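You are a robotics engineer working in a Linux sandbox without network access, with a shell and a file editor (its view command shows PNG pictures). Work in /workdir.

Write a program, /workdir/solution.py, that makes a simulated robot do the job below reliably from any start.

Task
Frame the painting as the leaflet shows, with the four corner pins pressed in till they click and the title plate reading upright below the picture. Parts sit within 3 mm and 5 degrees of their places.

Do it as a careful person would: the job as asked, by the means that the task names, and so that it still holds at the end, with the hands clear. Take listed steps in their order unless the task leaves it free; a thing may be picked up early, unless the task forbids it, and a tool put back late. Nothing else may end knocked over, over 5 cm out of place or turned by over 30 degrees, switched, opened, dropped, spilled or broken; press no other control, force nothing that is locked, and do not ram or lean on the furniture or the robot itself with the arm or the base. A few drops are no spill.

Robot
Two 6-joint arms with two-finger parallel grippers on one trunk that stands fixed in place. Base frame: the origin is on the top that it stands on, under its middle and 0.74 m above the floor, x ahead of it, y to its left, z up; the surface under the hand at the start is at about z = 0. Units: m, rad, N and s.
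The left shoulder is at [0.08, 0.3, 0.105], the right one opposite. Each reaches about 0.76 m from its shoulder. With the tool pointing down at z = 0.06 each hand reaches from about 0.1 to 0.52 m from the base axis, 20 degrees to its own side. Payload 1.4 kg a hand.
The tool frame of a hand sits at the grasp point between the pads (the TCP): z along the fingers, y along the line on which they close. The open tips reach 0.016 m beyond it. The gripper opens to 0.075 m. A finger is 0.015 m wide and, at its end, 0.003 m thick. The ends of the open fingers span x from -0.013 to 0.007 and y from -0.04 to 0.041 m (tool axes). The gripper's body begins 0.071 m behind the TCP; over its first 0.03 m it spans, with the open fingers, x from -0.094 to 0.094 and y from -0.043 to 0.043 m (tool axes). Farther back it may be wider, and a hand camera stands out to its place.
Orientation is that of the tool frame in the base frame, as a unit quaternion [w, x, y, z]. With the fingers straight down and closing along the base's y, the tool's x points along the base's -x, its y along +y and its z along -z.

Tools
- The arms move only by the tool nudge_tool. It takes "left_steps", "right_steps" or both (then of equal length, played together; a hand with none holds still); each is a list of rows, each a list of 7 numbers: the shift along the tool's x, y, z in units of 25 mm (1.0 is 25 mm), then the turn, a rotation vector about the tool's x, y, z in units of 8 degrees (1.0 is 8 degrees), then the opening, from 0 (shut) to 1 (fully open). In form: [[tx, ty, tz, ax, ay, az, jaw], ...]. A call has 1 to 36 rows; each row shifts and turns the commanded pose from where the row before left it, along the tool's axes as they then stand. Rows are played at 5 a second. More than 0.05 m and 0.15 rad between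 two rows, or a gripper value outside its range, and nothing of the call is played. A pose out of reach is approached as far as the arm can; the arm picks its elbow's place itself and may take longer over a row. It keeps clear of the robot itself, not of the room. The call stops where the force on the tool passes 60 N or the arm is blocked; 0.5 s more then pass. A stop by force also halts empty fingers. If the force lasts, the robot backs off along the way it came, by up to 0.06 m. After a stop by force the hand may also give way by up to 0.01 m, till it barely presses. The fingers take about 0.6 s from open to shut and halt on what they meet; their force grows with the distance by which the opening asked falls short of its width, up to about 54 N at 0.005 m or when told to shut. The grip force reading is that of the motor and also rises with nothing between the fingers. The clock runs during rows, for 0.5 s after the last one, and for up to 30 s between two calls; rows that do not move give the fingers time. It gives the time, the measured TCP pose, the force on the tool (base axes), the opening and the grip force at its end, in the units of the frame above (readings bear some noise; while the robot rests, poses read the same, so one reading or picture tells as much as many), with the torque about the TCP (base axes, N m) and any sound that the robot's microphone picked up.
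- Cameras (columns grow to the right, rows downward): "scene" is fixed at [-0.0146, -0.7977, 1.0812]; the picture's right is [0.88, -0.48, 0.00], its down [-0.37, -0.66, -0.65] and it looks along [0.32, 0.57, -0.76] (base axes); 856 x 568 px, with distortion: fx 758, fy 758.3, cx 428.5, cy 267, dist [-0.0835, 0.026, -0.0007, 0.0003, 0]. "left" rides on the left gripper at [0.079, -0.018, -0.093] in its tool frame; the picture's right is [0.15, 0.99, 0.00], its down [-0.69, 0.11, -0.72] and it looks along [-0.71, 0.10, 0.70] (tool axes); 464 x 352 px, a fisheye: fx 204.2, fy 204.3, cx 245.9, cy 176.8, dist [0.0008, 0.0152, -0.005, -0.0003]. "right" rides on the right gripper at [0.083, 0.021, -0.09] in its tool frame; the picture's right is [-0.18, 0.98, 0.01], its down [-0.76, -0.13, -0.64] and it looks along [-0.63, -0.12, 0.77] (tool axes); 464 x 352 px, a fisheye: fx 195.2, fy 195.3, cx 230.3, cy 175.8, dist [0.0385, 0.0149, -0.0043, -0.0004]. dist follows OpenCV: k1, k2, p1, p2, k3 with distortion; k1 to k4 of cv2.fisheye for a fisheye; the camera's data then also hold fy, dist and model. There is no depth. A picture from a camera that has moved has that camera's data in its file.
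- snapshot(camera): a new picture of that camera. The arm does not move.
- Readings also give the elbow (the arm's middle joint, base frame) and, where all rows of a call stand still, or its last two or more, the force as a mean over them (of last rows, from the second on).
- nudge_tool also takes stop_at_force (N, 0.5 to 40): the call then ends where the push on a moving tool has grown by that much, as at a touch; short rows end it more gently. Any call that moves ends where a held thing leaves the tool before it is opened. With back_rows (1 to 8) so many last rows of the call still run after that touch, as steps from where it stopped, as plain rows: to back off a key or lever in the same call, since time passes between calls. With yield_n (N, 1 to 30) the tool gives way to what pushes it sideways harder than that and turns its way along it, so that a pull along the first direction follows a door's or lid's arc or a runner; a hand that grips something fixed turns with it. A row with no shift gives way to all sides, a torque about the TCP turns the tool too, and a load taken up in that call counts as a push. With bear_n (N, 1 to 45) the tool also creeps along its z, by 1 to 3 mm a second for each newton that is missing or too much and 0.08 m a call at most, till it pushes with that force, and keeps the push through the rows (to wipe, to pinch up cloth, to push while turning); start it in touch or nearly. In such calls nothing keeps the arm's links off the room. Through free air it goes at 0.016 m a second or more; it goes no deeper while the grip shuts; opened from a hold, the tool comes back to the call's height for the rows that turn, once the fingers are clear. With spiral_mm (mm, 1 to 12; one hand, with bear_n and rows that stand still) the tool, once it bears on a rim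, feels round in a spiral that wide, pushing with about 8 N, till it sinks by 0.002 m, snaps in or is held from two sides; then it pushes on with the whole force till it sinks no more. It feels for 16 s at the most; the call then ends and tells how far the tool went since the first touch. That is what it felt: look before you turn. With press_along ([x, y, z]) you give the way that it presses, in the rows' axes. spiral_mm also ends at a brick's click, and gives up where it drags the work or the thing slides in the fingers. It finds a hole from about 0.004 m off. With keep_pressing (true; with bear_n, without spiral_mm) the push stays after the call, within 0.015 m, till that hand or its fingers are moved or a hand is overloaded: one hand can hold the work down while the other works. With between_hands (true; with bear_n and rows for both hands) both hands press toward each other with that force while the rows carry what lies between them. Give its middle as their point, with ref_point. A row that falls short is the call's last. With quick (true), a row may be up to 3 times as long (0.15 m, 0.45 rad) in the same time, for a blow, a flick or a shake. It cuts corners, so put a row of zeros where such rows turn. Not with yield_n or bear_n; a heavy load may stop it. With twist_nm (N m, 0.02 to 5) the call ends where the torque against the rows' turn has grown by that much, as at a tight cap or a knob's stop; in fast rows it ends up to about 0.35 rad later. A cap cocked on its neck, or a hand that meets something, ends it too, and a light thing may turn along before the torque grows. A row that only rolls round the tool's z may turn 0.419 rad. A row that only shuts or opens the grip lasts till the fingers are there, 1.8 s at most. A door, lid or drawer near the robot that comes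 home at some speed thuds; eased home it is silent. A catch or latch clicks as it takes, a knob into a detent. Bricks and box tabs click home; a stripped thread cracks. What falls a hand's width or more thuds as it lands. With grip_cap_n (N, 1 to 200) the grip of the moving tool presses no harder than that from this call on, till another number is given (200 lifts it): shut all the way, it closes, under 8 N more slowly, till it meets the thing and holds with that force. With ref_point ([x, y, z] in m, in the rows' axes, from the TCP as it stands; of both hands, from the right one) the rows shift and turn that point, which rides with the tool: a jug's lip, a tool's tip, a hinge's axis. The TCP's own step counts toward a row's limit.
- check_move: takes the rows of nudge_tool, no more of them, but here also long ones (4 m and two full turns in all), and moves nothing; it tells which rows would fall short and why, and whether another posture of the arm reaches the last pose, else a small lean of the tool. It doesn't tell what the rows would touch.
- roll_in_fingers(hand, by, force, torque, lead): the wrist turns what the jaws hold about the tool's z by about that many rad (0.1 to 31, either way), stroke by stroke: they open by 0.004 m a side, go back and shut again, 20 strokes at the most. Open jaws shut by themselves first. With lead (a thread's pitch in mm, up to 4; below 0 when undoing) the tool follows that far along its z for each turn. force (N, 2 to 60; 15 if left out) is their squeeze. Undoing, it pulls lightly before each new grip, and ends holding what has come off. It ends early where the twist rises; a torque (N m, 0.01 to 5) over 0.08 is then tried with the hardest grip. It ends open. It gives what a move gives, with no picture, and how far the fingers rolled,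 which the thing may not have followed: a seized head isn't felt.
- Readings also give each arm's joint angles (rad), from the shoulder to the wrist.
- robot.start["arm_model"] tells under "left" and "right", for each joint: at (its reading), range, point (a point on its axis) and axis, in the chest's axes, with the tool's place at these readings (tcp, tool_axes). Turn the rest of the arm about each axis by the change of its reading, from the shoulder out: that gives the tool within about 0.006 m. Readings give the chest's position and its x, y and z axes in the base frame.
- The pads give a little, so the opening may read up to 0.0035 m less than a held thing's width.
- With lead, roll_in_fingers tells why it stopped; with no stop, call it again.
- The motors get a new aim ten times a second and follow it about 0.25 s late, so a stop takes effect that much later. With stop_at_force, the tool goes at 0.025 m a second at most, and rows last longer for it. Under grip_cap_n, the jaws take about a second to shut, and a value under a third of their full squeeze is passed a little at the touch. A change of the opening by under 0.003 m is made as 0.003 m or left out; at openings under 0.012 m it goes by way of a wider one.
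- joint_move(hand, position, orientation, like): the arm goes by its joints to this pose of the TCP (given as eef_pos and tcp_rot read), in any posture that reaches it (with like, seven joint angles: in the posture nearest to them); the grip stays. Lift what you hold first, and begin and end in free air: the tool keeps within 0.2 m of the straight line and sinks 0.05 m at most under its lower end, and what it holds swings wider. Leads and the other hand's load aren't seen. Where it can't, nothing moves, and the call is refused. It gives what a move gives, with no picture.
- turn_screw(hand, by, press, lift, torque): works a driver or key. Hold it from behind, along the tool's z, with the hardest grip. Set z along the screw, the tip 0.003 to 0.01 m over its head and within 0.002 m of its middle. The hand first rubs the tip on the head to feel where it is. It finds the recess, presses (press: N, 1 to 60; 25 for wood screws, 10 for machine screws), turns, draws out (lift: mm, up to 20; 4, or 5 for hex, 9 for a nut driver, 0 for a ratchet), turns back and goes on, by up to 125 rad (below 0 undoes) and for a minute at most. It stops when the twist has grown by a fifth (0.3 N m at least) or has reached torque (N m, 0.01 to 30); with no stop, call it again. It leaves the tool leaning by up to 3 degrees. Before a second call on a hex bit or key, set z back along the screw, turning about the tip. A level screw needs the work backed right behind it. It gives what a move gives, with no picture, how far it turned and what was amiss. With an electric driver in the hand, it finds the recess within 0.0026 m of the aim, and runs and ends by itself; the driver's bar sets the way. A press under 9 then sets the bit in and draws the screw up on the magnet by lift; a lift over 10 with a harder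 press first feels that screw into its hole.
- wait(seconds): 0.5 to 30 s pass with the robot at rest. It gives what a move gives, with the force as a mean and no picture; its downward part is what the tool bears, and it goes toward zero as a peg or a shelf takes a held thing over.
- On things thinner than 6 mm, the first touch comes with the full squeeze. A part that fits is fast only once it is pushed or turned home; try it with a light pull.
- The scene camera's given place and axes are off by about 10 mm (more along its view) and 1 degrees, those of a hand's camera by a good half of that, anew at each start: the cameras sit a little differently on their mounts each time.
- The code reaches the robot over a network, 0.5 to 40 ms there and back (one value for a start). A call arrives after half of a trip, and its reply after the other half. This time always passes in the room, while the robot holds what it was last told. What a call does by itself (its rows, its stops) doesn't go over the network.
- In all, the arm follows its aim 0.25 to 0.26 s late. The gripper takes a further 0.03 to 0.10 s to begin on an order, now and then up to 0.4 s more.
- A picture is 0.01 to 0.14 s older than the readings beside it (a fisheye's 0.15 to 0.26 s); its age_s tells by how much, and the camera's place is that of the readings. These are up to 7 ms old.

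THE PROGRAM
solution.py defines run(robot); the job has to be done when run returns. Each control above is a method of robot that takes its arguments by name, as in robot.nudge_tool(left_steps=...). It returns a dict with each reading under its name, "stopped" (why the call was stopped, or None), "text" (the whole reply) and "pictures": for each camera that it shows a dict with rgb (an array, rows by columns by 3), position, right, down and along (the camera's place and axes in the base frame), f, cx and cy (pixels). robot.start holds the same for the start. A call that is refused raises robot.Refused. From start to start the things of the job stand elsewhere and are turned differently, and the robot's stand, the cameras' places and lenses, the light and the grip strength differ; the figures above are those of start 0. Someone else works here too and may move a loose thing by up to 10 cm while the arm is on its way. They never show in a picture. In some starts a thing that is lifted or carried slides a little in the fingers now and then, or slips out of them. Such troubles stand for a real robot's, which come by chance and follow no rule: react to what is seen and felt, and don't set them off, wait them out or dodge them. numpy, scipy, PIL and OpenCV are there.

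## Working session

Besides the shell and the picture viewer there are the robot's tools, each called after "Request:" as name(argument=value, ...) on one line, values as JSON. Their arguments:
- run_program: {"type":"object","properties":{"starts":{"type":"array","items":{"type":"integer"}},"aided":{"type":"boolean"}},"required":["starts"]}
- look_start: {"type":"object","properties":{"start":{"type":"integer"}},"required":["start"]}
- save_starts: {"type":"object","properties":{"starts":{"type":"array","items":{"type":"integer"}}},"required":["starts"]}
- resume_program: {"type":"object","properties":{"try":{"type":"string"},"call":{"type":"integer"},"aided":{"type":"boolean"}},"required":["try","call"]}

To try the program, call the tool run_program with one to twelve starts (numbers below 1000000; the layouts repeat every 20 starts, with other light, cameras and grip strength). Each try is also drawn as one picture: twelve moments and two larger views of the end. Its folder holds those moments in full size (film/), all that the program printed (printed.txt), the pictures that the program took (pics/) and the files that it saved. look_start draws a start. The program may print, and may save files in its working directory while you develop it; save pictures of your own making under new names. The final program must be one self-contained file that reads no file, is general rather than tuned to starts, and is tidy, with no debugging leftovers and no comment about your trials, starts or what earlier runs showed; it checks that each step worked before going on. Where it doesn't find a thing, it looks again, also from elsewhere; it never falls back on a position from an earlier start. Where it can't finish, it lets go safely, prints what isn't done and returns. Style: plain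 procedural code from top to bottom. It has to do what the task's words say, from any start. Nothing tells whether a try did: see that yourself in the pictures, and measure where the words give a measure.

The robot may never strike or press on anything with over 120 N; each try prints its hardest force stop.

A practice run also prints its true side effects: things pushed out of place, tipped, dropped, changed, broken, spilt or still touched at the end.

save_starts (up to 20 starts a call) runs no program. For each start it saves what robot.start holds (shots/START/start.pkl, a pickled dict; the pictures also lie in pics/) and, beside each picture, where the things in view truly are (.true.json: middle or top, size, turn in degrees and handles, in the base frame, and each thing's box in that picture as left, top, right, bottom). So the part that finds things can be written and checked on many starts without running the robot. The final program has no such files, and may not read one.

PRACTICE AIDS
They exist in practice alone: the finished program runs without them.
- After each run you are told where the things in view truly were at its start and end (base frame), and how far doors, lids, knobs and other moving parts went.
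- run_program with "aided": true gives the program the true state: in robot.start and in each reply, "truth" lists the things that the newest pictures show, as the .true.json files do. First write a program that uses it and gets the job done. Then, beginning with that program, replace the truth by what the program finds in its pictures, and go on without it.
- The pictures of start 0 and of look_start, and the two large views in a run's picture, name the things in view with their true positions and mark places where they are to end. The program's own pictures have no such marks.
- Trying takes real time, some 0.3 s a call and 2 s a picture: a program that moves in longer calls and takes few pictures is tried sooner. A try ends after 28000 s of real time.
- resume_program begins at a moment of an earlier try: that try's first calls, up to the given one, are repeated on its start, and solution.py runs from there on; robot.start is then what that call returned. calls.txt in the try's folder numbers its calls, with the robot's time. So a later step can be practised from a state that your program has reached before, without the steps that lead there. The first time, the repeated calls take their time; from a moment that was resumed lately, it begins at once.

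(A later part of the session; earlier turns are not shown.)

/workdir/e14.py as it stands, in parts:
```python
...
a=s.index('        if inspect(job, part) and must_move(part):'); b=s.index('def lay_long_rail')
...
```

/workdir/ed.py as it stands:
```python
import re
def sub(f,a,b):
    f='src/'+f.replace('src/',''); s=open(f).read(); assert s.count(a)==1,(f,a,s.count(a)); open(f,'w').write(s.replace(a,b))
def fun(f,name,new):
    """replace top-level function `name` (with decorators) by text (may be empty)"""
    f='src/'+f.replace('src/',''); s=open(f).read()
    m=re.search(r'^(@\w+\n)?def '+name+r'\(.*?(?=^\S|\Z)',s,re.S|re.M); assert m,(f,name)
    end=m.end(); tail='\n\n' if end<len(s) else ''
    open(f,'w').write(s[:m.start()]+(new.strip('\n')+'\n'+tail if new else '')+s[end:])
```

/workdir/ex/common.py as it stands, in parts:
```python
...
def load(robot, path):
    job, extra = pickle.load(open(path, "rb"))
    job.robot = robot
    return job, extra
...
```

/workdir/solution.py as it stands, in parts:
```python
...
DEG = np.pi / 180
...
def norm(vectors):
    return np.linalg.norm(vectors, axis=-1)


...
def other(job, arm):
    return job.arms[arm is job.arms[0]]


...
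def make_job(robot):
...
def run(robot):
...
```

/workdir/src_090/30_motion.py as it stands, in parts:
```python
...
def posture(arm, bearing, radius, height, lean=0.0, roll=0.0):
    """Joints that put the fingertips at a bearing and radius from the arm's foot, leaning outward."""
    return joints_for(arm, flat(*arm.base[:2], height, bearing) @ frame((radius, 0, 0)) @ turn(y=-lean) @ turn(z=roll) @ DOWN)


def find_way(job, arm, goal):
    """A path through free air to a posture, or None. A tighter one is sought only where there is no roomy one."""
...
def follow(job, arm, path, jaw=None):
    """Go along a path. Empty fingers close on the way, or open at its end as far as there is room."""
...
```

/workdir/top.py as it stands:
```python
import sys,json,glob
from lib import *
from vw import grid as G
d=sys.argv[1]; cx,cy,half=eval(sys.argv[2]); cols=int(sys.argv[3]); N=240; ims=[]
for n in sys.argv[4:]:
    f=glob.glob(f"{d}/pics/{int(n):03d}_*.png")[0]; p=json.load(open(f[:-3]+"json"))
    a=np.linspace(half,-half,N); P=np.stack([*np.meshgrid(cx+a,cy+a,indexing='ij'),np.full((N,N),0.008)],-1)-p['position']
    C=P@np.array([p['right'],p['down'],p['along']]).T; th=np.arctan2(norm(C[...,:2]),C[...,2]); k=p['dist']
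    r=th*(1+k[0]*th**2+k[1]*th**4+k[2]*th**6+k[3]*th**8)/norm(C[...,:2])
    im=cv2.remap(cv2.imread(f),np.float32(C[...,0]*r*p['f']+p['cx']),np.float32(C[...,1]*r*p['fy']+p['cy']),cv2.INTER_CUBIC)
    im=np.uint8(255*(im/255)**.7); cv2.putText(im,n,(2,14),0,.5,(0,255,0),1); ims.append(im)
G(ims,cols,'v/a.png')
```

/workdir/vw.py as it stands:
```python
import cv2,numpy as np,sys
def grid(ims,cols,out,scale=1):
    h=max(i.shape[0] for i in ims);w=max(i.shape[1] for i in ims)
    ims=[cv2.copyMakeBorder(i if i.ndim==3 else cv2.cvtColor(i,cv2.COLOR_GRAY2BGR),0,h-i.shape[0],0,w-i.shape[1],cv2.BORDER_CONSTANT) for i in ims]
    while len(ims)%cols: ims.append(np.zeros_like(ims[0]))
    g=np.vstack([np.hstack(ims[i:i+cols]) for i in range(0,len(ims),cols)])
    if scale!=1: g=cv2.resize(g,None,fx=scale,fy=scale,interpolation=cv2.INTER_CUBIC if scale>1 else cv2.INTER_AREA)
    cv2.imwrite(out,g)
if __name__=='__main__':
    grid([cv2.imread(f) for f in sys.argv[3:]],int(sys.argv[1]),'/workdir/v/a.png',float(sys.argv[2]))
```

Request:
run_program(starts=[900,901,903,906,908,911,912,914,916,919])

```text
start 900: the program ran to its end; ended at 6026 s after 2155 calls; force stops 0; side effects: none; picture: runs/093_start900/film.png
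truly, at the start (base frame, m): drilled frame rail middle [0.414, 0.291, 0.012], turned -179.0 degrees; long frame rail middle [0.322, 0.255, 0.012], turned 170.0 degrees; short frame rail middle [0.409, -0.163, 0.012], turned -178.0 degrees; short frame rail middle [0.238, -0.249, 0.012], turned -175.0 degrees; title plate middle [0.513, 0.232, 0.012], turned -162.0 degrees; corner pin middle [0.607, -0.202, 0.008], turned 172.0 degrees; corner pin middle [0.332, -0.39, 0.008], turned -36.0 degrees; corner pin middle [0.561, -0.347, 0.012], turned -5.0 degrees; corner pin middle [0.474, -0.376, 0.008], turned 145.0 degrees; mounted painting middle [0.403, 0.046, 0.01], turned -88.0 degrees; framing board middle [0.403, 0.045, 0.016], turned -88.0 degrees; framing leaflet middle [0.672, 0.054, 0.132], turned -89.0 degrees
truly, at the end (base frame, m): drilled frame rail middle [0.306, 0.043, 0.021], turned 92.0 degrees; long frame rail middle [0.501, 0.049, 0.021], turned -88.0 degrees; short frame rail middle [0.407, -0.079, 0.021], turned -178.0 degrees; short frame rail middle [0.4, 0.172, 0.021], turned 2.0 degrees; title plate middle [0.513, 0.233, 0.012], turned -162.0 degrees; corner pin middle [0.31, -0.083, 0.023], turned 154.0 degrees; corner pin middle [0.302, 0.168, 0.024], turned -114.0 degrees; corner pin middle [0.497, 0.174, 0.024], turned 58.0 degrees; mounted painting middle [0.403, 0.046, 0.01], turned -88.0 degrees
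Beginning the step again: the corner pin was not found.
Beginning the step again: the corner pin was not found.
Beginning the step again: the corner pin was not found.
Beginning the step again: the corner pin was not found.
Beginning the step again: the corner pin was not found.
Beginning the step again: the corner pin was not found.
Beginning the step again: the corner pin was not found.
Stopped: the corner pin was not found. Not in place: title plate, corner pin.

start 901: the program ran to its end; ended at 2021 s after 957 calls; force stops 0; side effects: none; picture: runs/093_start901/film.png
truly, at the start (base frame, m): drilled frame rail middle [0.265, 0.232, 0.004], turned 1.0 degrees; long frame rail middle [0.363, 0.164, 0.004], turned 173.0 degrees; short frame rail middle [0.38, -0.28, 0.004], turned -177.0 degrees; short frame rail middle [0.247, -0.47, 0.004], turned -99.0 degrees; title plate middle [0.271, 0.333, 0.002], turned 152.0 degrees; corner pin middle [0.484, -0.397, 0.004], turned 89.0 degrees; corner pin middle [0.351, -0.36, 0.004], turned 117.0 degrees; corner pin middle [0.516, -0.462, 0.004], turned 100.0 degrees; corner pin middle [0.344, -0.478, 0.004], turned -178.0 degrees; framing board middle [0.371, -0.074, 0.008], turned -87.0 degrees; mounted painting middle [0.371, -0.074, 0.002], turned -87.0 degrees; framing leaflet middle [0.634, -0.062, 0.116], turned -87.0 degrees
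truly, at the end (base frame, m): drilled frame rail middle [0.275, -0.079, 0.013], turned -87.0 degrees; long frame rail middle [0.466, -0.068, 0.013], turned 93.0 degrees; short frame rail middle [0.377, -0.197, 0.013], turned -177.0 degrees; short frame rail middle [0.364, 0.05, 0.013], turned 3.0 degrees; title plate middle [0.275, -0.08, 0.022], turned -87.0 degrees; corner pin middle [0.473, -0.192, 0.015], turned -90.0 degrees; corner pin middle [0.268, 0.045, 0.016], turned 180.0 degrees; corner pin middle [0.281, -0.203, 0.016], turned 97.0 degrees; framing board middle [0.371, -0.074, 0.008], turned -87.0 degrees; mounted painting middle [0.37, -0.074, 0.002], turned -87.0 degrees; book middle [0.551, 0.749, 0.247], turned -87.0 degrees
Beginning the step again: the short rail does not drop into the notches.

start 903: the program ran to its end; ended at 1751 s after 804 calls; force stops 0; side effects: none; picture: runs/093_start903/film.png
truly, at the start (base frame, m): drilled frame rail middle [0.359, 0.25, 0.008], turned 2.0 degrees; long frame rail middle [0.472, 0.341, 0.008], turned -3.0 degrees; short frame rail middle [0.378, -0.168, 0.008], turned -177.0 degrees; short frame rail middle [0.56, -0.376, 0.004], turned 84.0 degrees; title plate middle [0.441, 0.424, 0.007], turned -17.0 degrees; corner pin middle [0.41, -0.263, 0.007], turned 6.0 degrees; corner pin middle [0.427, -0.352, 0.007], turned -157.0 degrees; corner pin middle [0.294, -0.404, 0.003], turned 112.0 degrees; corner pin middle [0.285, -0.231, 0.007], turned 15.0 degrees; mounted painting middle [0.369, 0.036, 0.005], turned -87.0 degrees; framing board middle [0.369, 0.036, 0.011], turned -87.0 degrees; framing leaflet middle [0.63, 0.066, 0.12], turned -88.0 degrees
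truly, at the end (base frame, m): drilled frame rail middle [0.273, 0.03, 0.016], turned -87.0 degrees; long frame rail middle [0.464, 0.04, 0.016], turned -87.0 degrees; short frame rail middle [0.375, -0.088, 0.016], turned -177.0 degrees; short frame rail middle [0.362, 0.159, 0.016], turned -177.0 degrees; title plate middle [0.273, 0.03, 0.025], turned -87.0 degrees; corner pin middle [0.47, -0.083, 0.019], turned -30.0 degrees; corner pin middle [0.267, 0.154, 0.019], turned -75.0 degrees; corner pin middle [0.457, 0.163, 0.019], turned -164.0 degrees; corner pin middle [0.279, -0.092, 0.019], turned 119.0 degrees; mounted painting middle [0.368, 0.035, 0.005], turned -87.0 degrees; framing board middle [0.369, 0.036, 0.011], turned -87.0 degrees

start 906: the program ran to its end; ended at 1185 s after 482 calls; force stops 0; side effects: none; picture: runs/093_start906/film.png
truly, at the start (base frame, m): drilled frame rail middle [0.353, 0.298, 0.004], turned 5.0 degrees; long frame rail middle [0.376, 0.23, 0.004], turned -168.0 degrees; short frame rail middle [0.309, -0.257, 0.004], turned 1.0 degrees; short frame rail middle [0.276, -0.416, 0.004], turned -113.0 degrees; title plate middle [0.297, 0.347, 0.004], turned 167.0 degrees; corner pin middle [0.584, -0.474, 0.0], turned -82.0 degrees; corner pin middle [0.632, -0.374, 0.0], turned 172.0 degrees; corner pin middle [0.443, -0.305, 0.004], turned -18.0 degrees; corner pin middle [0.385, -0.318, 0.004], turned 18.0 degrees; mounted painting middle [0.394, -0.005, 0.002], turned -84.0 degrees; framing board middle [0.394, -0.005, 0.008], turned -84.0 degrees; framing leaflet middle [0.657, 0.023, 0.119], turned -84.0 degrees
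truly, at the end (base frame, m): drilled frame rail middle [0.295, -0.015, 0.013], turned -84.0 degrees; long frame rail middle [0.492, 0.007, 0.013], turned 96.0 degrees; short frame rail middle [0.379, 0.123, 0.013], turned 7.0 degrees; short frame rail middle [0.408, -0.131, 0.013], turned 6.0 degrees; title plate middle [0.297, 0.347, 0.004], turned 167.0 degrees; corner pin middle [0.281, 0.111, 0.024], turned -72.0 degrees; corner pin middle [0.664, -0.197, 0.0], turned 172.0 degrees; corner pin middle [0.514, -0.323, 0.003], turned 164.0 degrees; corner pin middle [0.398, -0.335, 0.003], turned 18.0 degrees; framing board middle [0.394, -0.005, 0.008], turned -84.0 degrees
Beginning the step again: the right arm has no free way.
Beginning the step again: the right arm has no free way.
Beginning the step again: the right arm has no free way.
Beginning the step again: the right arm has no free way.
Beginning the step again: the right arm has no free way.
Beginning the step again: the right arm has no free way.
Beginning the step again: the right arm has no free way.
Beginning the step again: the right arm has no free way.
Beginning the step again: the right arm has no free way.
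Beginning the step again: the right arm has no free way.
Beginning the step again: the right arm has no free way.
Beginning the step again: the right arm has no free way.
Beginning the step again: the right arm has no free way.
Beginning the step again: the right arm has no free way.
Stopped: the right arm has no free way. Not in place: title plate, corner pin, corner pin, corner pin, corner pin.

start 908: the program ran to its end; ended at 1921 s after 869 calls; force stops 0; side effects: none; picture: runs/093_start908/film.png
truly, at the start (base frame, m): drilled frame rail middle [0.438, 0.261, 0.007], turned 166.0 degrees; long frame rail middle [0.42, 0.204, 0.007], turned 174.0 degrees; short frame rail middle [0.379, -0.212, 0.007], turned 174.0 degrees; short frame rail middle [0.404, -0.303, 0.007], turned -177.0 degrees; title plate middle [0.505, 0.346, 0.006], turned 128.0 degrees; corner pin middle [0.28, -0.405, 0.006], turned -50.0 degrees; corner pin middle [0.456, -0.178, 0.006], turned 10.0 degrees; corner pin middle [0.207, -0.231, 0.003], turned 48.0 degrees; corner pin middle [0.43, -0.477, 0.003], turned -74.0 degrees; framing board middle [0.399, -0.009, 0.011], turned -96.0 degrees; mounted painting middle [0.399, -0.009, 0.005], turned -96.0 degrees; framing leaflet middle [0.661, -0.035, 0.119], turned -96.0 degrees
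truly, at the end (base frame, m): drilled frame rail middle [0.306, 0.002, 0.015], turned 85.0 degrees; long frame rail middle [0.496, -0.017, 0.015], turned 85.0 degrees; short frame rail middle [0.412, 0.115, 0.015], turned 175.0 degrees; short frame rail middle [0.389, -0.13, 0.015], turned 174.0 degrees; title plate middle [0.306, 0.003, 0.024], turned -96.0 degrees; corner pin middle [0.294, -0.121, 0.018], turned 171.0 degrees; corner pin middle [0.484, -0.139, 0.018], turned -61.0 degrees; corner pin middle [0.507, 0.106, 0.019], turned 73.0 degrees; corner pin middle [0.317, 0.124, 0.018], turned 74.0 degrees; framing board middle [0.4, -0.008, 0.011], turned -96.0 degrees

start 911: the program ran to its end; ended at 2061 s after 922 calls; force stops 0; side effects: none; picture: runs/093_start911/film.png
truly, at the start (base frame, m): drilled frame rail middle [0.349, 0.335, 0.008], turned 7.0 degrees; long frame rail middle [0.349, 0.402, 0.008], turned 8.0 degrees; short frame rail middle [0.2, -0.083, 0.008], turned 156.0 degrees; short frame rail middle [0.5, -0.159, 0.008], turned 160.0 degrees; title plate middle [0.398, 0.483, 0.007], turned -110.0 degrees; corner pin middle [0.431, -0.322, 0.007], turned -140.0 degrees; corner pin middle [0.342, -0.126, 0.007], turned 52.0 degrees; corner pin middle [0.458, -0.077, 0.007], turned 20.0 degrees; corner pin middle [0.349, -0.326, 0.007], turned -168.0 degrees; mounted painting middle [0.346, 0.102, 0.005], turned -88.0 degrees; framing board middle [0.346, 0.102, 0.012], turned -88.0 degrees; framing leaflet middle [0.616, 0.111, 0.128], turned -88.0 degrees
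truly, at the end (base frame, m): drilled frame rail middle [0.243, 0.098, 0.017], turned -87.0 degrees; long frame rail middle [0.448, 0.107, 0.017], turned -87.0 degrees; short frame rail middle [0.352, -0.029, 0.017], turned 3.0 degrees; short frame rail middle [0.34, 0.234, 0.017], turned 2.0 degrees; title plate middle [0.244, 0.097, 0.026], turned -88.0 degrees; corner pin middle [0.238, 0.23, 0.02], turned -106.0 degrees; corner pin middle [0.442, 0.239, 0.02], turned 116.0 degrees; corner pin middle [0.453, -0.025, 0.02], turned -60.0 degrees; corner pin middle [0.249, -0.034, 0.02], turned 162.0 degrees; mounted painting middle [0.346, 0.102, 0.005], turned -88.0 degrees; framing board middle [0.346, 0.102, 0.012], turned -88.0 degrees; framing leaflet middle [0.616, 0.111, 0.128], turned -88.0 degrees
Beginning the step again: the short rail does not drop into the notches.

start 912: the program ran to its end; ended at 1806 s after 825 calls; force stops 0; side effects: none; picture: runs/093_start912/film.png
truly, at the start (base frame, m): drilled frame rail middle [0.251, 0.166, 0.007], turned 178.0 degrees; long frame rail middle [0.481, 0.232, 0.007], turned 157.0 degrees; short frame rail middle [0.339, -0.257, 0.007], turned 175.0 degrees; short frame rail middle [0.276, -0.294, 0.007], turned 172.0 degrees; title plate middle [0.362, 0.41, 0.002], turned 168.0 degrees; corner pin middle [0.191, -0.328, 0.006], turned 93.0 degrees; corner pin middle [0.235, -0.428, 0.006], turned -11.0 degrees; corner pin middle [0.18, -0.398, 0.006], turned 149.0 degrees; corner pin middle [0.282, -0.195, 0.006], turned -97.0 degrees; framing board middle [0.35, -0.032, 0.011], turned -93.0 degrees; mounted painting middle [0.35, -0.032, 0.004], turned -93.0 degrees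; framing leaflet middle [0.614, -0.045, 0.12], turned -93.0 degrees
truly, at the end (base frame, m): drilled frame rail middle [0.254, -0.028, 0.015], turned 87.0 degrees; long frame rail middle [0.451, -0.036, 0.015], turned 88.0 degrees; short frame rail middle [0.358, 0.096, 0.015], turned 177.0 degrees; short frame rail middle [0.347, -0.16, 0.015], turned 177.0 degrees; title plate middle [0.254, -0.028, 0.025], turned -93.0 degrees; corner pin middle [0.259, 0.1, 0.019], turned 55.0 degrees; corner pin middle [0.248, -0.156, 0.018], turned 145.0 degrees; corner pin middle [0.457, 0.091, 0.018], turned 150.0 degrees; corner pin middle [0.445, -0.164, 0.018], turned 77.0 degrees; framing board middle [0.351, -0.032, 0.011], turned -93.0 degrees; mounted painting middle [0.352, -0.032, 0.004], turned -93.0 degrees
Beginning the step again: the right arm would meet the robot's body.
Beginning the step again: the right arm was held up: out of reach.

start 914: the program ran to its end; ended at 2454 s after 1109 calls; force stops 0; side effects: none; picture: runs/093_start914/film.png
truly, at the start (base frame, m): drilled frame rail middle [0.33, 0.34, 0.009], turned 179.0 degrees; long frame rail middle [0.407, 0.446, 0.009], turned -5.0 degrees; short frame rail middle [0.365, -0.059, 0.009], turned 175.0 degrees; short frame rail middle [0.41, -0.16, 0.009], turned 1.0 degrees; title plate middle [0.502, 0.485, 0.008], turned -175.0 degrees; corner pin middle [0.312, -0.097, 0.008], turned 105.0 degrees; corner pin middle [0.224, -0.16, 0.008], turned -52.0 degrees; corner pin middle [0.429, -0.252, 0.008], turned -95.0 degrees; corner pin middle [0.203, -0.106, 0.008], turned -115.0 degrees; mounted painting middle [0.383, 0.155, 0.006], turned -95.0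 degrees; framing board middle [0.383, 0.155, 0.013], turned -95.0 degrees; framing leaflet middle [0.646, 0.133, 0.127], turned -95.0 degrees
truly, at the end (base frame, m): drilled frame rail middle [0.283, 0.164, 0.018], turned 85.0 degrees; long frame rail middle [0.483, 0.146, 0.018], turned 85.0 degrees; short frame rail middle [0.371, 0.026, 0.018], turned 175.0 degrees; short frame rail middle [0.394, 0.283, 0.018], turned 175.0 degrees; title plate middle [0.283, 0.164, 0.027], turned -95.0 degrees; corner pin middle [0.294, 0.292, 0.021], turned -91.0 degrees; corner pin middle [0.272, 0.034, 0.021], turned 173.0 degrees; corner pin middle [0.471, 0.017, 0.021], turned -114.0 degrees; corner pin middle [0.494, 0.275, 0.021], turned 42.0 degrees; mounted painting middle [0.383, 0.155, 0.006], turned -95.0 degrees; framing board middle [0.383, 0.155, 0.013], turned -95.0 degrees; framing leaflet middle [0.646, 0.133, 0.127], turned -95.0 degrees
Beginning the step again: the right camera could not make out the painting.
Beginning the step again: the title plate does not sit upright in its holes.

start 916: the program ran to its end; ended at 2057 s after 927 calls; force stops 0; side effects: none; picture: runs/093_start916/film.png
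truly, at the start (base frame, m): drilled frame rail middle [0.476, 0.31, 0.006], turned 180.0 degrees; long frame rail middle [0.375, 0.231, 0.006], turned -178.0 degrees; short frame rail middle [0.396, -0.248, 0.006], turned -180.0 degrees; short frame rail middle [0.442, -0.318, 0.006], turned 3.0 degrees; title plate middle [0.343, 0.361, 0.008], turned 148.0 degrees; corner pin middle [0.276, -0.328, 0.005], turned -36.0 degrees; corner pin middle [0.529, -0.183, 0.005], turned 106.0 degrees; corner pin middle [0.653, -0.391, 0.002], turned -174.0 degrees; corner pin middle [0.318, -0.438, 0.005], turned -17.0 degrees; framing board middle [0.407, -0.017, 0.01], turned -85.0 degrees; mounted painting middle [0.407, -0.017, 0.004], turned -85.0 degrees; framing leaflet middle [0.67, 0.004, 0.119], turned -85.0 degrees
truly, at the end (base frame, m): drilled frame rail middle [0.308, -0.026, 0.015], turned 95.0 degrees; long frame rail middle [0.509, -0.009, 0.015], turned 95.0 degrees; short frame rail middle [0.419, -0.147, 0.015], turned -175.0 degrees; short frame rail middle [0.398, 0.112, 0.015], turned 5.0 degrees; title plate middle [0.309, -0.027, 0.024], turned -86.0 degrees; corner pin middle [0.519, -0.139, 0.018], turned -96.0 degrees; corner pin middle [0.318, -0.155, 0.018], turned -173.0 degrees; corner pin middle [0.297, 0.104, 0.018], turned 155.0 degrees; corner pin middle [0.498, 0.121, 0.018], turned 122.0 degrees; framing board middle [0.408, -0.017, 0.01], turned -85.0 degrees; mounted painting middle [0.408, -0.017, 0.004], turned -85.0 degrees
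Beginning the step again: the long rail slipped out of the fingers.
Beginning the step again: the short rail slipped out of the fingers.

start 919: the program ran to its end; ended at 2477 s after 1112 calls; force stops 0; side effects: none; picture: runs/093_start919/film.png
truly, at the start (base frame, m): drilled frame rail middle [0.216, 0.16, 0.008], turned -174.0 degrees; long frame rail middle [0.351, 0.268, 0.008], turned 5.0 degrees; short frame rail middle [0.462, -0.272, 0.008], turned 89.0 degrees; short frame rail middle [0.497, -0.441, 0.008], turned -174.0 degrees; title plate middle [0.318, 0.373, 0.007], turned -119.0 degrees; corner pin middle [0.177, -0.149, 0.007], turned -32.0 degrees; corner pin middle [0.318, -0.23, 0.007], turned -110.0 degrees; corner pin middle [0.172, -0.462, 0.007], turned 39.0 degrees; corner pin middle [0.414, -0.211, 0.007], turned 61.0 degrees; framing board middle [0.309, -0.033, 0.012], turned -86.0 degrees; mounted painting middle [0.309, -0.033, 0.005], turned -86.0 degrees; framing leaflet middle [0.572, -0.015, 0.122], turned -86.0 degrees
truly, at the end (base frame, m): drilled frame rail middle [0.202, -0.041, 0.016], turned 94.0 degrees; long frame rail middle [0.406, -0.028, 0.016], turned -87.0 degrees; short frame rail middle [0.312, -0.167, 0.016], turned -176.0 degrees; short frame rail middle [0.296, 0.098, 0.016], turned -176.0 degrees; title plate middle [0.202, -0.04, 0.026], turned -87.0 degrees; corner pin middle [0.194, 0.092, 0.019], turned 76.0 degrees; corner pin middle [0.398, 0.105, 0.019], turned 90.0 degrees; corner pin middle [0.21, -0.172, 0.02], turned -120.0 degrees; corner pin middle [0.414, -0.16, 0.019], turned 150.0 degrees; framing board middle [0.308, -0.033, 0.012], turned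 -86.0 degrees; mounted painting middle [0.304, -0.034, 0.005], turned -86.0 degrees; book middle [0.47, 0.794, 0.241], turned -86.0 degrees
Beginning the step again: the corner pin slipped out of the fingers.
Beginning the step again: the long rail does not lie along the canvas.
Beginning the step again: the long rail slipped out of the fingers.
Beginning the step again: the corner pin slipped out of the fingers.
Beginning the step again: the right arm would meet the robot's body.
```

```bash
cd /workdir; sed -n 315,328p solution.py; sed -n 449,522p solution.py; sed -n 171,190p solution.py; tail -32 runs/093_start906/calls.txt | awk '{printf "%s %s %s; ", $1,$2,$4}'; python3 - <<'EOF'
import glob,json,numpy as np
d="runs/093_start906"
for f in sorted(glob.glob(d+"/pics/*.json"),key=lambda f:int(f.split("/")[-1].split("_")[0]))[-6:]:
    p=json.load(open(f)); print(f.split('/')[-1],np.round(p['position'],3),np.round(p['along'],2))
EOF
grep -n "^def watch" -A46 solution.py | cut -d- -f2- | grep -v '^$' | sed -n '1,11p;22,40p'; python3 - <<'EOF'
import glob,subprocess,cv2,numpy as np
d="runs/093_start900"
import json
sel=[]
for f in sorted(glob.glob(d+"/pics/*right.json"),key=lambda f:int(f.split("/")[-1].split("_")[0]))[:90]:
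    p=json.load(open(f)); v=np.array([.6,-.2,0])-p['position']; v/=np.linalg.norm(v)
    if v@p['along']>.6: sel.append(f.split("/")[-1].split("_")[0])
sel=sel[:5]+sel[5::max(1,len(sel[5:])//5)][:5]
subprocess.run(["python3","top.py",d,"(0.58,-0.27,0.2)","5",*sel]); a=cv2.imread("v/a.png")
b=cv2.imread("runs/093_start906/film.png")[600:,:1200]
cv2.imwrite("v/b.png",np.vstack([a,b]))
EOF
```

```text
def elbow_room(job, arm, joints, opening, load=None, alone=False):
    """The room that the arm and its load have from the furniture and from the robot itself."""
    shape = hand_shape(arm, opening) if load is None else np.vstack([hand_shape(arm, opening), load])
    hand, links = moved(hand_of(arm, joints), shape), link_balls(arm, joints)
    mate = other(job, arm)
    theirs = np.vstack([link_balls(mate, mate.joints), moved(hand_now(mate), hand_shape(mate, mate.jaw)[::-3])])
    mine = np.vstack([hand, links[4:]])
    apart = [(cdist(a[:, :3], b[:, :3]) - a[:, 3, None] - b[:, 3]).min() for a, b in ((mine, theirs), (hand, links[:6]))]
    return min(gap(mine, furniture(job)), 1.0 if alone else apart[0] - 0.015, apart[1] - 0.022)


def load_of(job, arm):
    return None if arm.held is None else moved(arm.held.grip, part_balls(job, arm.held))

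def swing(arm, start, goal, arch):
    """Postures eased from one to another, with the shoulder lifting the hand by an arch on the way. What can roll is carried slowly."""
    a, b = tool_of(arm, start), tool_of(arm, goal)
    turning = max(norm(rotvec(inv(a) @ b)), np.abs(goal - start).max(), 2 * arch)
    stride = 0.012 if arm.held and arm.held.kind == "pin" else 0.028
    count = 2 + int(max(norm((a - b)[:3, 3]) / stride, turning / 0.09))
    t = (1 - np.cos(np.linspace(0, np.pi, count + 1)[1:, None])) / 2
    path = start + (goal - start) * t
    path[:, 1] -= arch * 2 * np.sqrt(t * (1 - t))[:, 0]
    return list(np.clip(path, arm.low + 0.02, arm.high - 0.02))


def is_free(job, arm, path, berth):
    """Whether a path keeps a safe distance from everything; near its ends, as much as they do."""
    load, things = load_of(job, arm), clutter(job) + floors(job)
    opening = max(arm.jaw, arm.opening)
    shape = hand_shape(arm, opening) if load is None else np.vstack([hand_shape(arm, opening), load])

    def room(joints):
        return np.array([gap(moved(hand_of(arm, joints), shape), things), elbow_room(job, arm, joints, opening, load)])

    ends = [(joints, room(joints) - 0.004) for joints in (path[0], path[-1])]
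    wanted = np.array([0.025, berth])
    return all((room(joints) >= np.min([wanted] + [had + 1.2 * wanted * np.abs(joints - end).max() for end, had in ends], axis=0)).all()
               for joints in path[2::4] + path[::4] + path[1::2])


def posture(arm, bearing, radius, height, lean=0.0, roll=0.0):
    """Joints that put the fingertips at a bearing and radius from the arm's foot, leaning outward."""
    return joints_for(arm, flat(*arm.base[:2], height, bearing) @ frame((radius, 0, 0)) @ turn(y=-lean) @ turn(z=roll) @ DOWN)


def find_way(job, arm, goal):
    """A path through free air to a posture, or None. A tighter one is sought only where there is no roomy one."""
    start = aimed(arm)
    for (berth, nearest, highest), attempt in product(((0.025, 0.25, 0.18), (0.022, 0.15, 0.26), (0.014, 0.15, 0.26)), range(200)):
        stops = [start, goal]
        for share in ([], [0.5], [0.0, 1.0])[(attempt > 3) + (attempt > 50)]:
            near = start + (goal - start) * share
            via = posture(arm, near[0], *job.dice.uniform([nearest, 0.1, 0.1], [0.42, highest, 0.4]), near[5])
            stops.insert(-1, np.clip(via + job.dice.normal(size=6) * [0.25, 0, 0, 0, 0.2, 0.6], arm.low + 0.05, arm.high - 0.05))
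        path = [joints for a, b in zip(stops, stops[1:]) for joints in swing(arm, a, b, 0.1 * (attempt % 4))]
        if is_free(job, arm, [start] + path, berth):
            return path + [goal]
    return None


def follow(job, arm, path, jaw=None):
    """Go along a path. Empty fingers close on the way, or open at its end as far as there is room."""
    if path is None:
        raise Trouble(f"the {arm.name} arm has no free way")
    jaw = arm.jaw if jaw is None or arm.held else jaw
    reply = play(job, arm, path, min(jaw, arm.jaw))
    if reply["cut"]:
        still_held(arm)
        arm.snags.append(path[-1])
        play(job, arm, path[np.argmin(norm(path - arm.joints))::-1][1:] or path[:1])
        raise Trouble(f"the {arm.name} arm was held up: {reply['stopped'] or 'out of reach'}")
    # Rows are relative, so the tracked command would drift from the robot's if the readings did not pull it back.
    arm.aim = tool_of(arm, 0.7 * path[-1] + 0.3 * arm.joints)
    for opening in np.arange(jaw, arm.jaw + 0.003, -0.01):
        if elbow_room(job, arm, arm.joints, opening, alone=True) > 0:
            return set_jaw(job, arm, opening)


def travel(job, arm, goal, jaw=None):
    follow(job, arm, find_way(job, arm, goal), jaw)


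def park(job, arm):
    goal = posture(arm, arm.side * 25 * DEG, 0.27, 0.16, 0.25)
    if np.abs(goal - arm.joints).max() > 0.05:
        travel(job, arm, goal)

def read_pose(reply, name):
    w, x, y, z = reply[name + "_tcp_rot"]
    return frame(reply[name + "_eef_pos"], Rotation.from_quat([x, y, z, w]).as_matrix())


def joints_of(arm, tool):
    """Joint angles for a pose of the TCP; the elbow is straight where the pose is too far off."""
    x, y, z = put(tool, arm.wrist) - arm.base
    swing = math.atan2(y, x)
    axes = rot([0, 0, -swing]) @ tool[:3, :3] @ DOWN[:3, :3]
    pitch = math.atan2(axes[0, 2], axes[2, 2])
    side = -math.asin(min(1.0, max(-1.0, axes[1, 2])))
    roll = math.atan2(axes[1, 0], axes[1, 1])
    out, _, up = np.array([math.hypot(x, y) - arm.shoulder, 0, z]) - rot([0, pitch, 0]) @ arm.drop
    bend = (out ** 2 + up ** 2 - arm.upper ** 2 - arm.fore ** 2) / (2 * arm.upper * arm.fore)
    elbow = math.acos(min(1.0, max(-1.0, bend)))
    shoulder = math.atan2(out, up) - math.atan2(arm.fore * math.sin(elbow), arm.upper + arm.fore * math.cos(elbow))
    return np.array([swing, shoulder, elbow, pitch - shoulder - elbow, side, roll])


451 1071.8 snapshot; 452 1082.7 nudge_tool; 453 1088.2 nudge_tool; 454 1088.3 snapshot; 455 1089.5 nudge_tool; 456 1090.6 nudge_tool; 457 1091.8 nudge_tool; 458 1092.9 nudge_tool; 459 1094.0 nudge_tool; 460 1095.1 nudge_tool; 461 1096.4 nudge_tool; 462 1097.7 nudge_tool; 463 1099.0 nudge_tool; 464 1100.4 nudge_tool; 465 1101.7 nudge_tool; 466 1104.8 nudge_tool; 467 1107.9 nudge_tool; 468 1111.0 nudge_tool; 469 1114.2 nudge_tool; 470 1117.3 nudge_tool; 471 1120.4 nudge_tool; 472 1123.5 nudge_tool; 473 1126.6 nudge_tool; 474 1128.3 nudge_tool; 475 1129.7 nudge_tool; 476 1132.4 nudge_tool; 477 1170.1 nudge_tool; 478 1170.8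 nudge_tool; 479 1171.9 nudge_tool; 480 1179.7 nudge_tool; 481 1182.6 nudge_tool; 482 1184.5 nudge_tool; 482_right.json [ 0.368 -0.471  0.138] [ 0.68 -0.01 -0.73]
485_right.json [ 0.39  -0.331  0.063] [-0.08 -0.94 -0.32]
495_right.json [0.247 0.101 0.205] [ 0.31  0.22 -0.92]
500_right.json [0.246 0.101 0.198] [ 0.32  0.22 -0.92]
502_left.json [0.292 0.209 0.103] [ 0.64 -0.69 -0.34]
505_left.json [ 0.207 -0.005  0.121] [ 0.88  0.28 -0.38]
2514:def watch(job, arm, seat, views):
    """Place the other hand's camera to see the held part over its seat from a new side. Returns its view or None."""
    holes, _, length = sockets(job, arm.held, job.painting @ seat)
    points = [hole + UP * np.linspace(0, length * 0.6 + 0.008, 8)[:, None] for hole in holes]
    points = np.vstack([holes.mean(0)] + points + [put(job.painting, job.spots[:2 * len(holes)] * job.scale)])
    def liking(eye, target):
        return crosswise(eye, target, views) - 1.5 * abs(from_above(eye, target) - 0.5)
    return go_and_look(job, other(job, arm), points, 0.13, liking, 0.035, 2.2)
def tie_to_holes(job, arm, seat, view):
    """Correct a view's pose by the holes under the held part. Tells whether it shows any."""
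    holes, radius, _ = sockets(job, arm.held, job.painting @ seat)
    """Measure from two sides how the held part stands over its seat, and note that in its grip. Tells whether it was seen."""
    part, views, own = arm.held, [], look(job, arm.name)
    for attempt in range(4):
        view = watch(job, arm, seat, views) if attempt else own
        if view is not None and tie_to_holes(job, arm, seat, view):
            views.append(view)
            if crosswise(view.pose[:3, 3], hand_now(arm)[:3, 3], views) > 0.6:
                break
    else:
        views += [own] * all(view is not own for view in views)
    guess = hand_now(arm) @ part.grip
    pivot = frame(guess[:3, 3], hand_now(arm)[:3, :3])
    pose, score = locate(job, part, views, guess, pivot, (2.5, 2, 2.5, 1, 5, 1.5), 10)
    if score > 0.4:
        part.grip = inv(hand_now(arm)) @ pose
    return score > 0.4
def askew(job, arm, seat):
    """How far the held part is turned from its seat, in units of what its holes put up with."""
```

View /workdir/v/b.png

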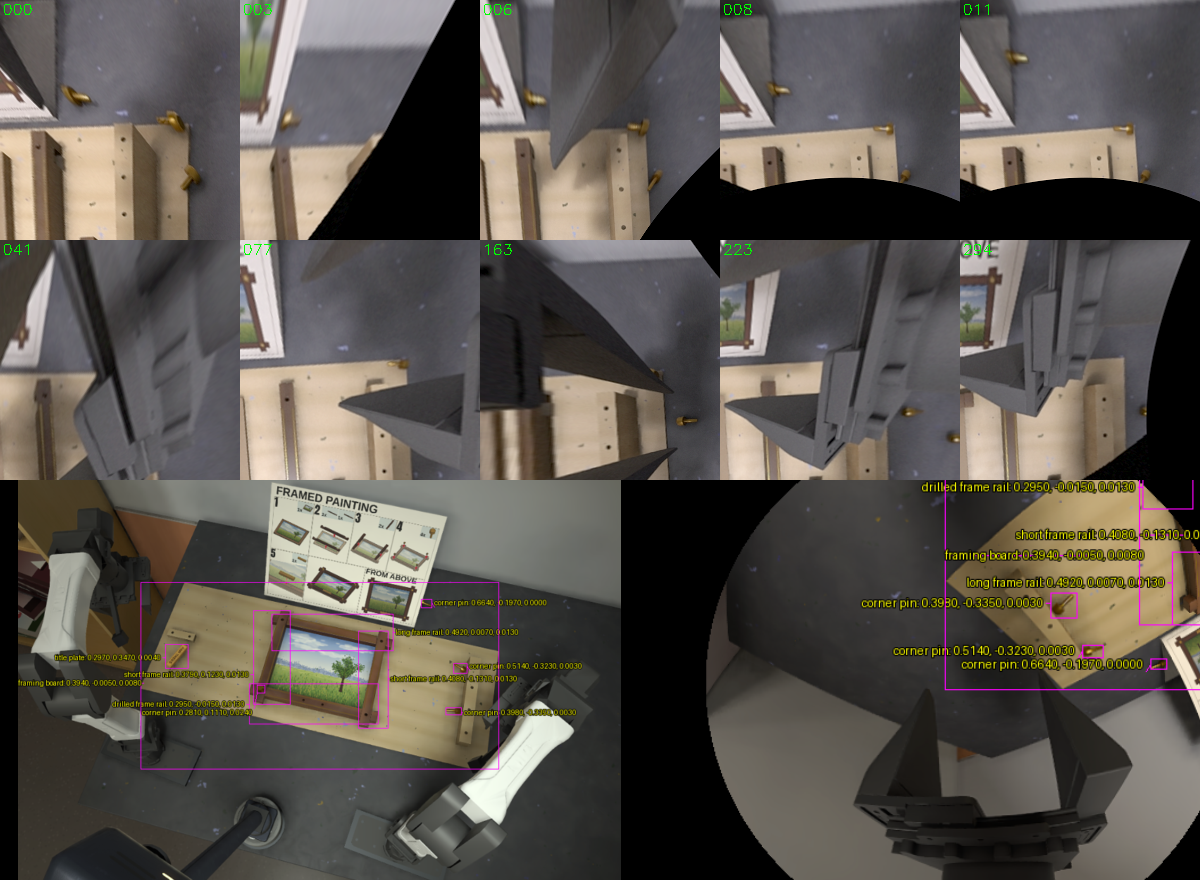

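```bash
cd /workdir && python3 - <<'EOF'
from ed import *
fun('30_motion.py','travel','''
def parking_place(arm):
    return posture(arm, arm.side * 25 * DEG, 0.27, 0.16, 0.25)


def is_parked(arm):
    return np.abs(parking_place(arm) - arm.joints).max() < 0.05


def travel(job, arm, goal, jaw=None):
    """Go to a posture. Where no way is free, the other arm makes room first."""
    path, mate = find_way(job, arm, goal), other(job, arm)
    if path is None and mate.held is None and not is_parked(mate):
        follow(job, mate, find_way(job, mate, parking_place(mate)))
        path = find_way(job, arm, goal)
    follow(job, arm, path, jaw)
''')
fun('30_motion.py','park','''
def park(job, arm):
    if not is_parked(arm):
        travel(job, arm, parking_place(arm))
''')
EOF
python3 final.py && python3 lint.py solution.py x; diff final_093.py solution.py; cp solution.py final_094.py; python3 - <<'EOF'
import pickle,numpy as np,solution as S,glob,subprocess
from types import SimpleNamespace
job=S.make_job(SimpleNamespace(start=pickle.load(open('shots/6/start.pkl','rb'))))
real=S.find_way; n=[]
def fw(job,arm,goal):
    n.append(arm.name); return None if len(n)==1 else real(job,arm,goal)
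S.find_way=fw; S.follow=lambda job,arm,path,jaw=None: print(arm.name,len(path))
S.park(job,job.arms[1]); print(n)
d="runs/093_start901"
ns=sorted(int(f.split('/')[-1].split('_')[0]) for f in glob.glob(d+"/pics/*.png"))[-4:]
subprocess.run(["python3","top.py",d,"(0.37,-0.074,0.19)","4",*map(str,ns)])
EOF
```

```text
unused globals {'run'}
unused in liking {'target'}
unused attributes set()
513a514,521
> def parking_place(arm):
>     return posture(arm, arm.side * 25 * DEG, 0.27, 0.16, 0.25)
> 
> 
> def is_parked(arm):
>     return np.abs(parking_place(arm) - arm.joints).max() < 0.05
> 
> 
515c523,528
<     follow(job, arm, find_way(job, arm, goal), jaw)
---
>     """Go to a posture. Where no way is free, the other arm makes room first."""
>     path, mate = find_way(job, arm, goal), other(job, arm)
>     if path is None and mate.held is None and not is_parked(mate):
>         follow(job, mate, find_way(job, mate, parking_place(mate)))
>         path = find_way(job, arm, goal)
>     follow(job, arm, path, jaw)
519,521c532,533
<     goal = posture(arm, arm.side * 25 * DEG, 0.27, 0.16, 0.25)
<     if np.abs(goal - arm.joints).max() > 0.05:
<         travel(job, arm, goal)
---
>     if not is_parked(arm):
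>         travel(job, arm, parking_place(arm))
left 8
right 10
['right', 'left', 'right']
```

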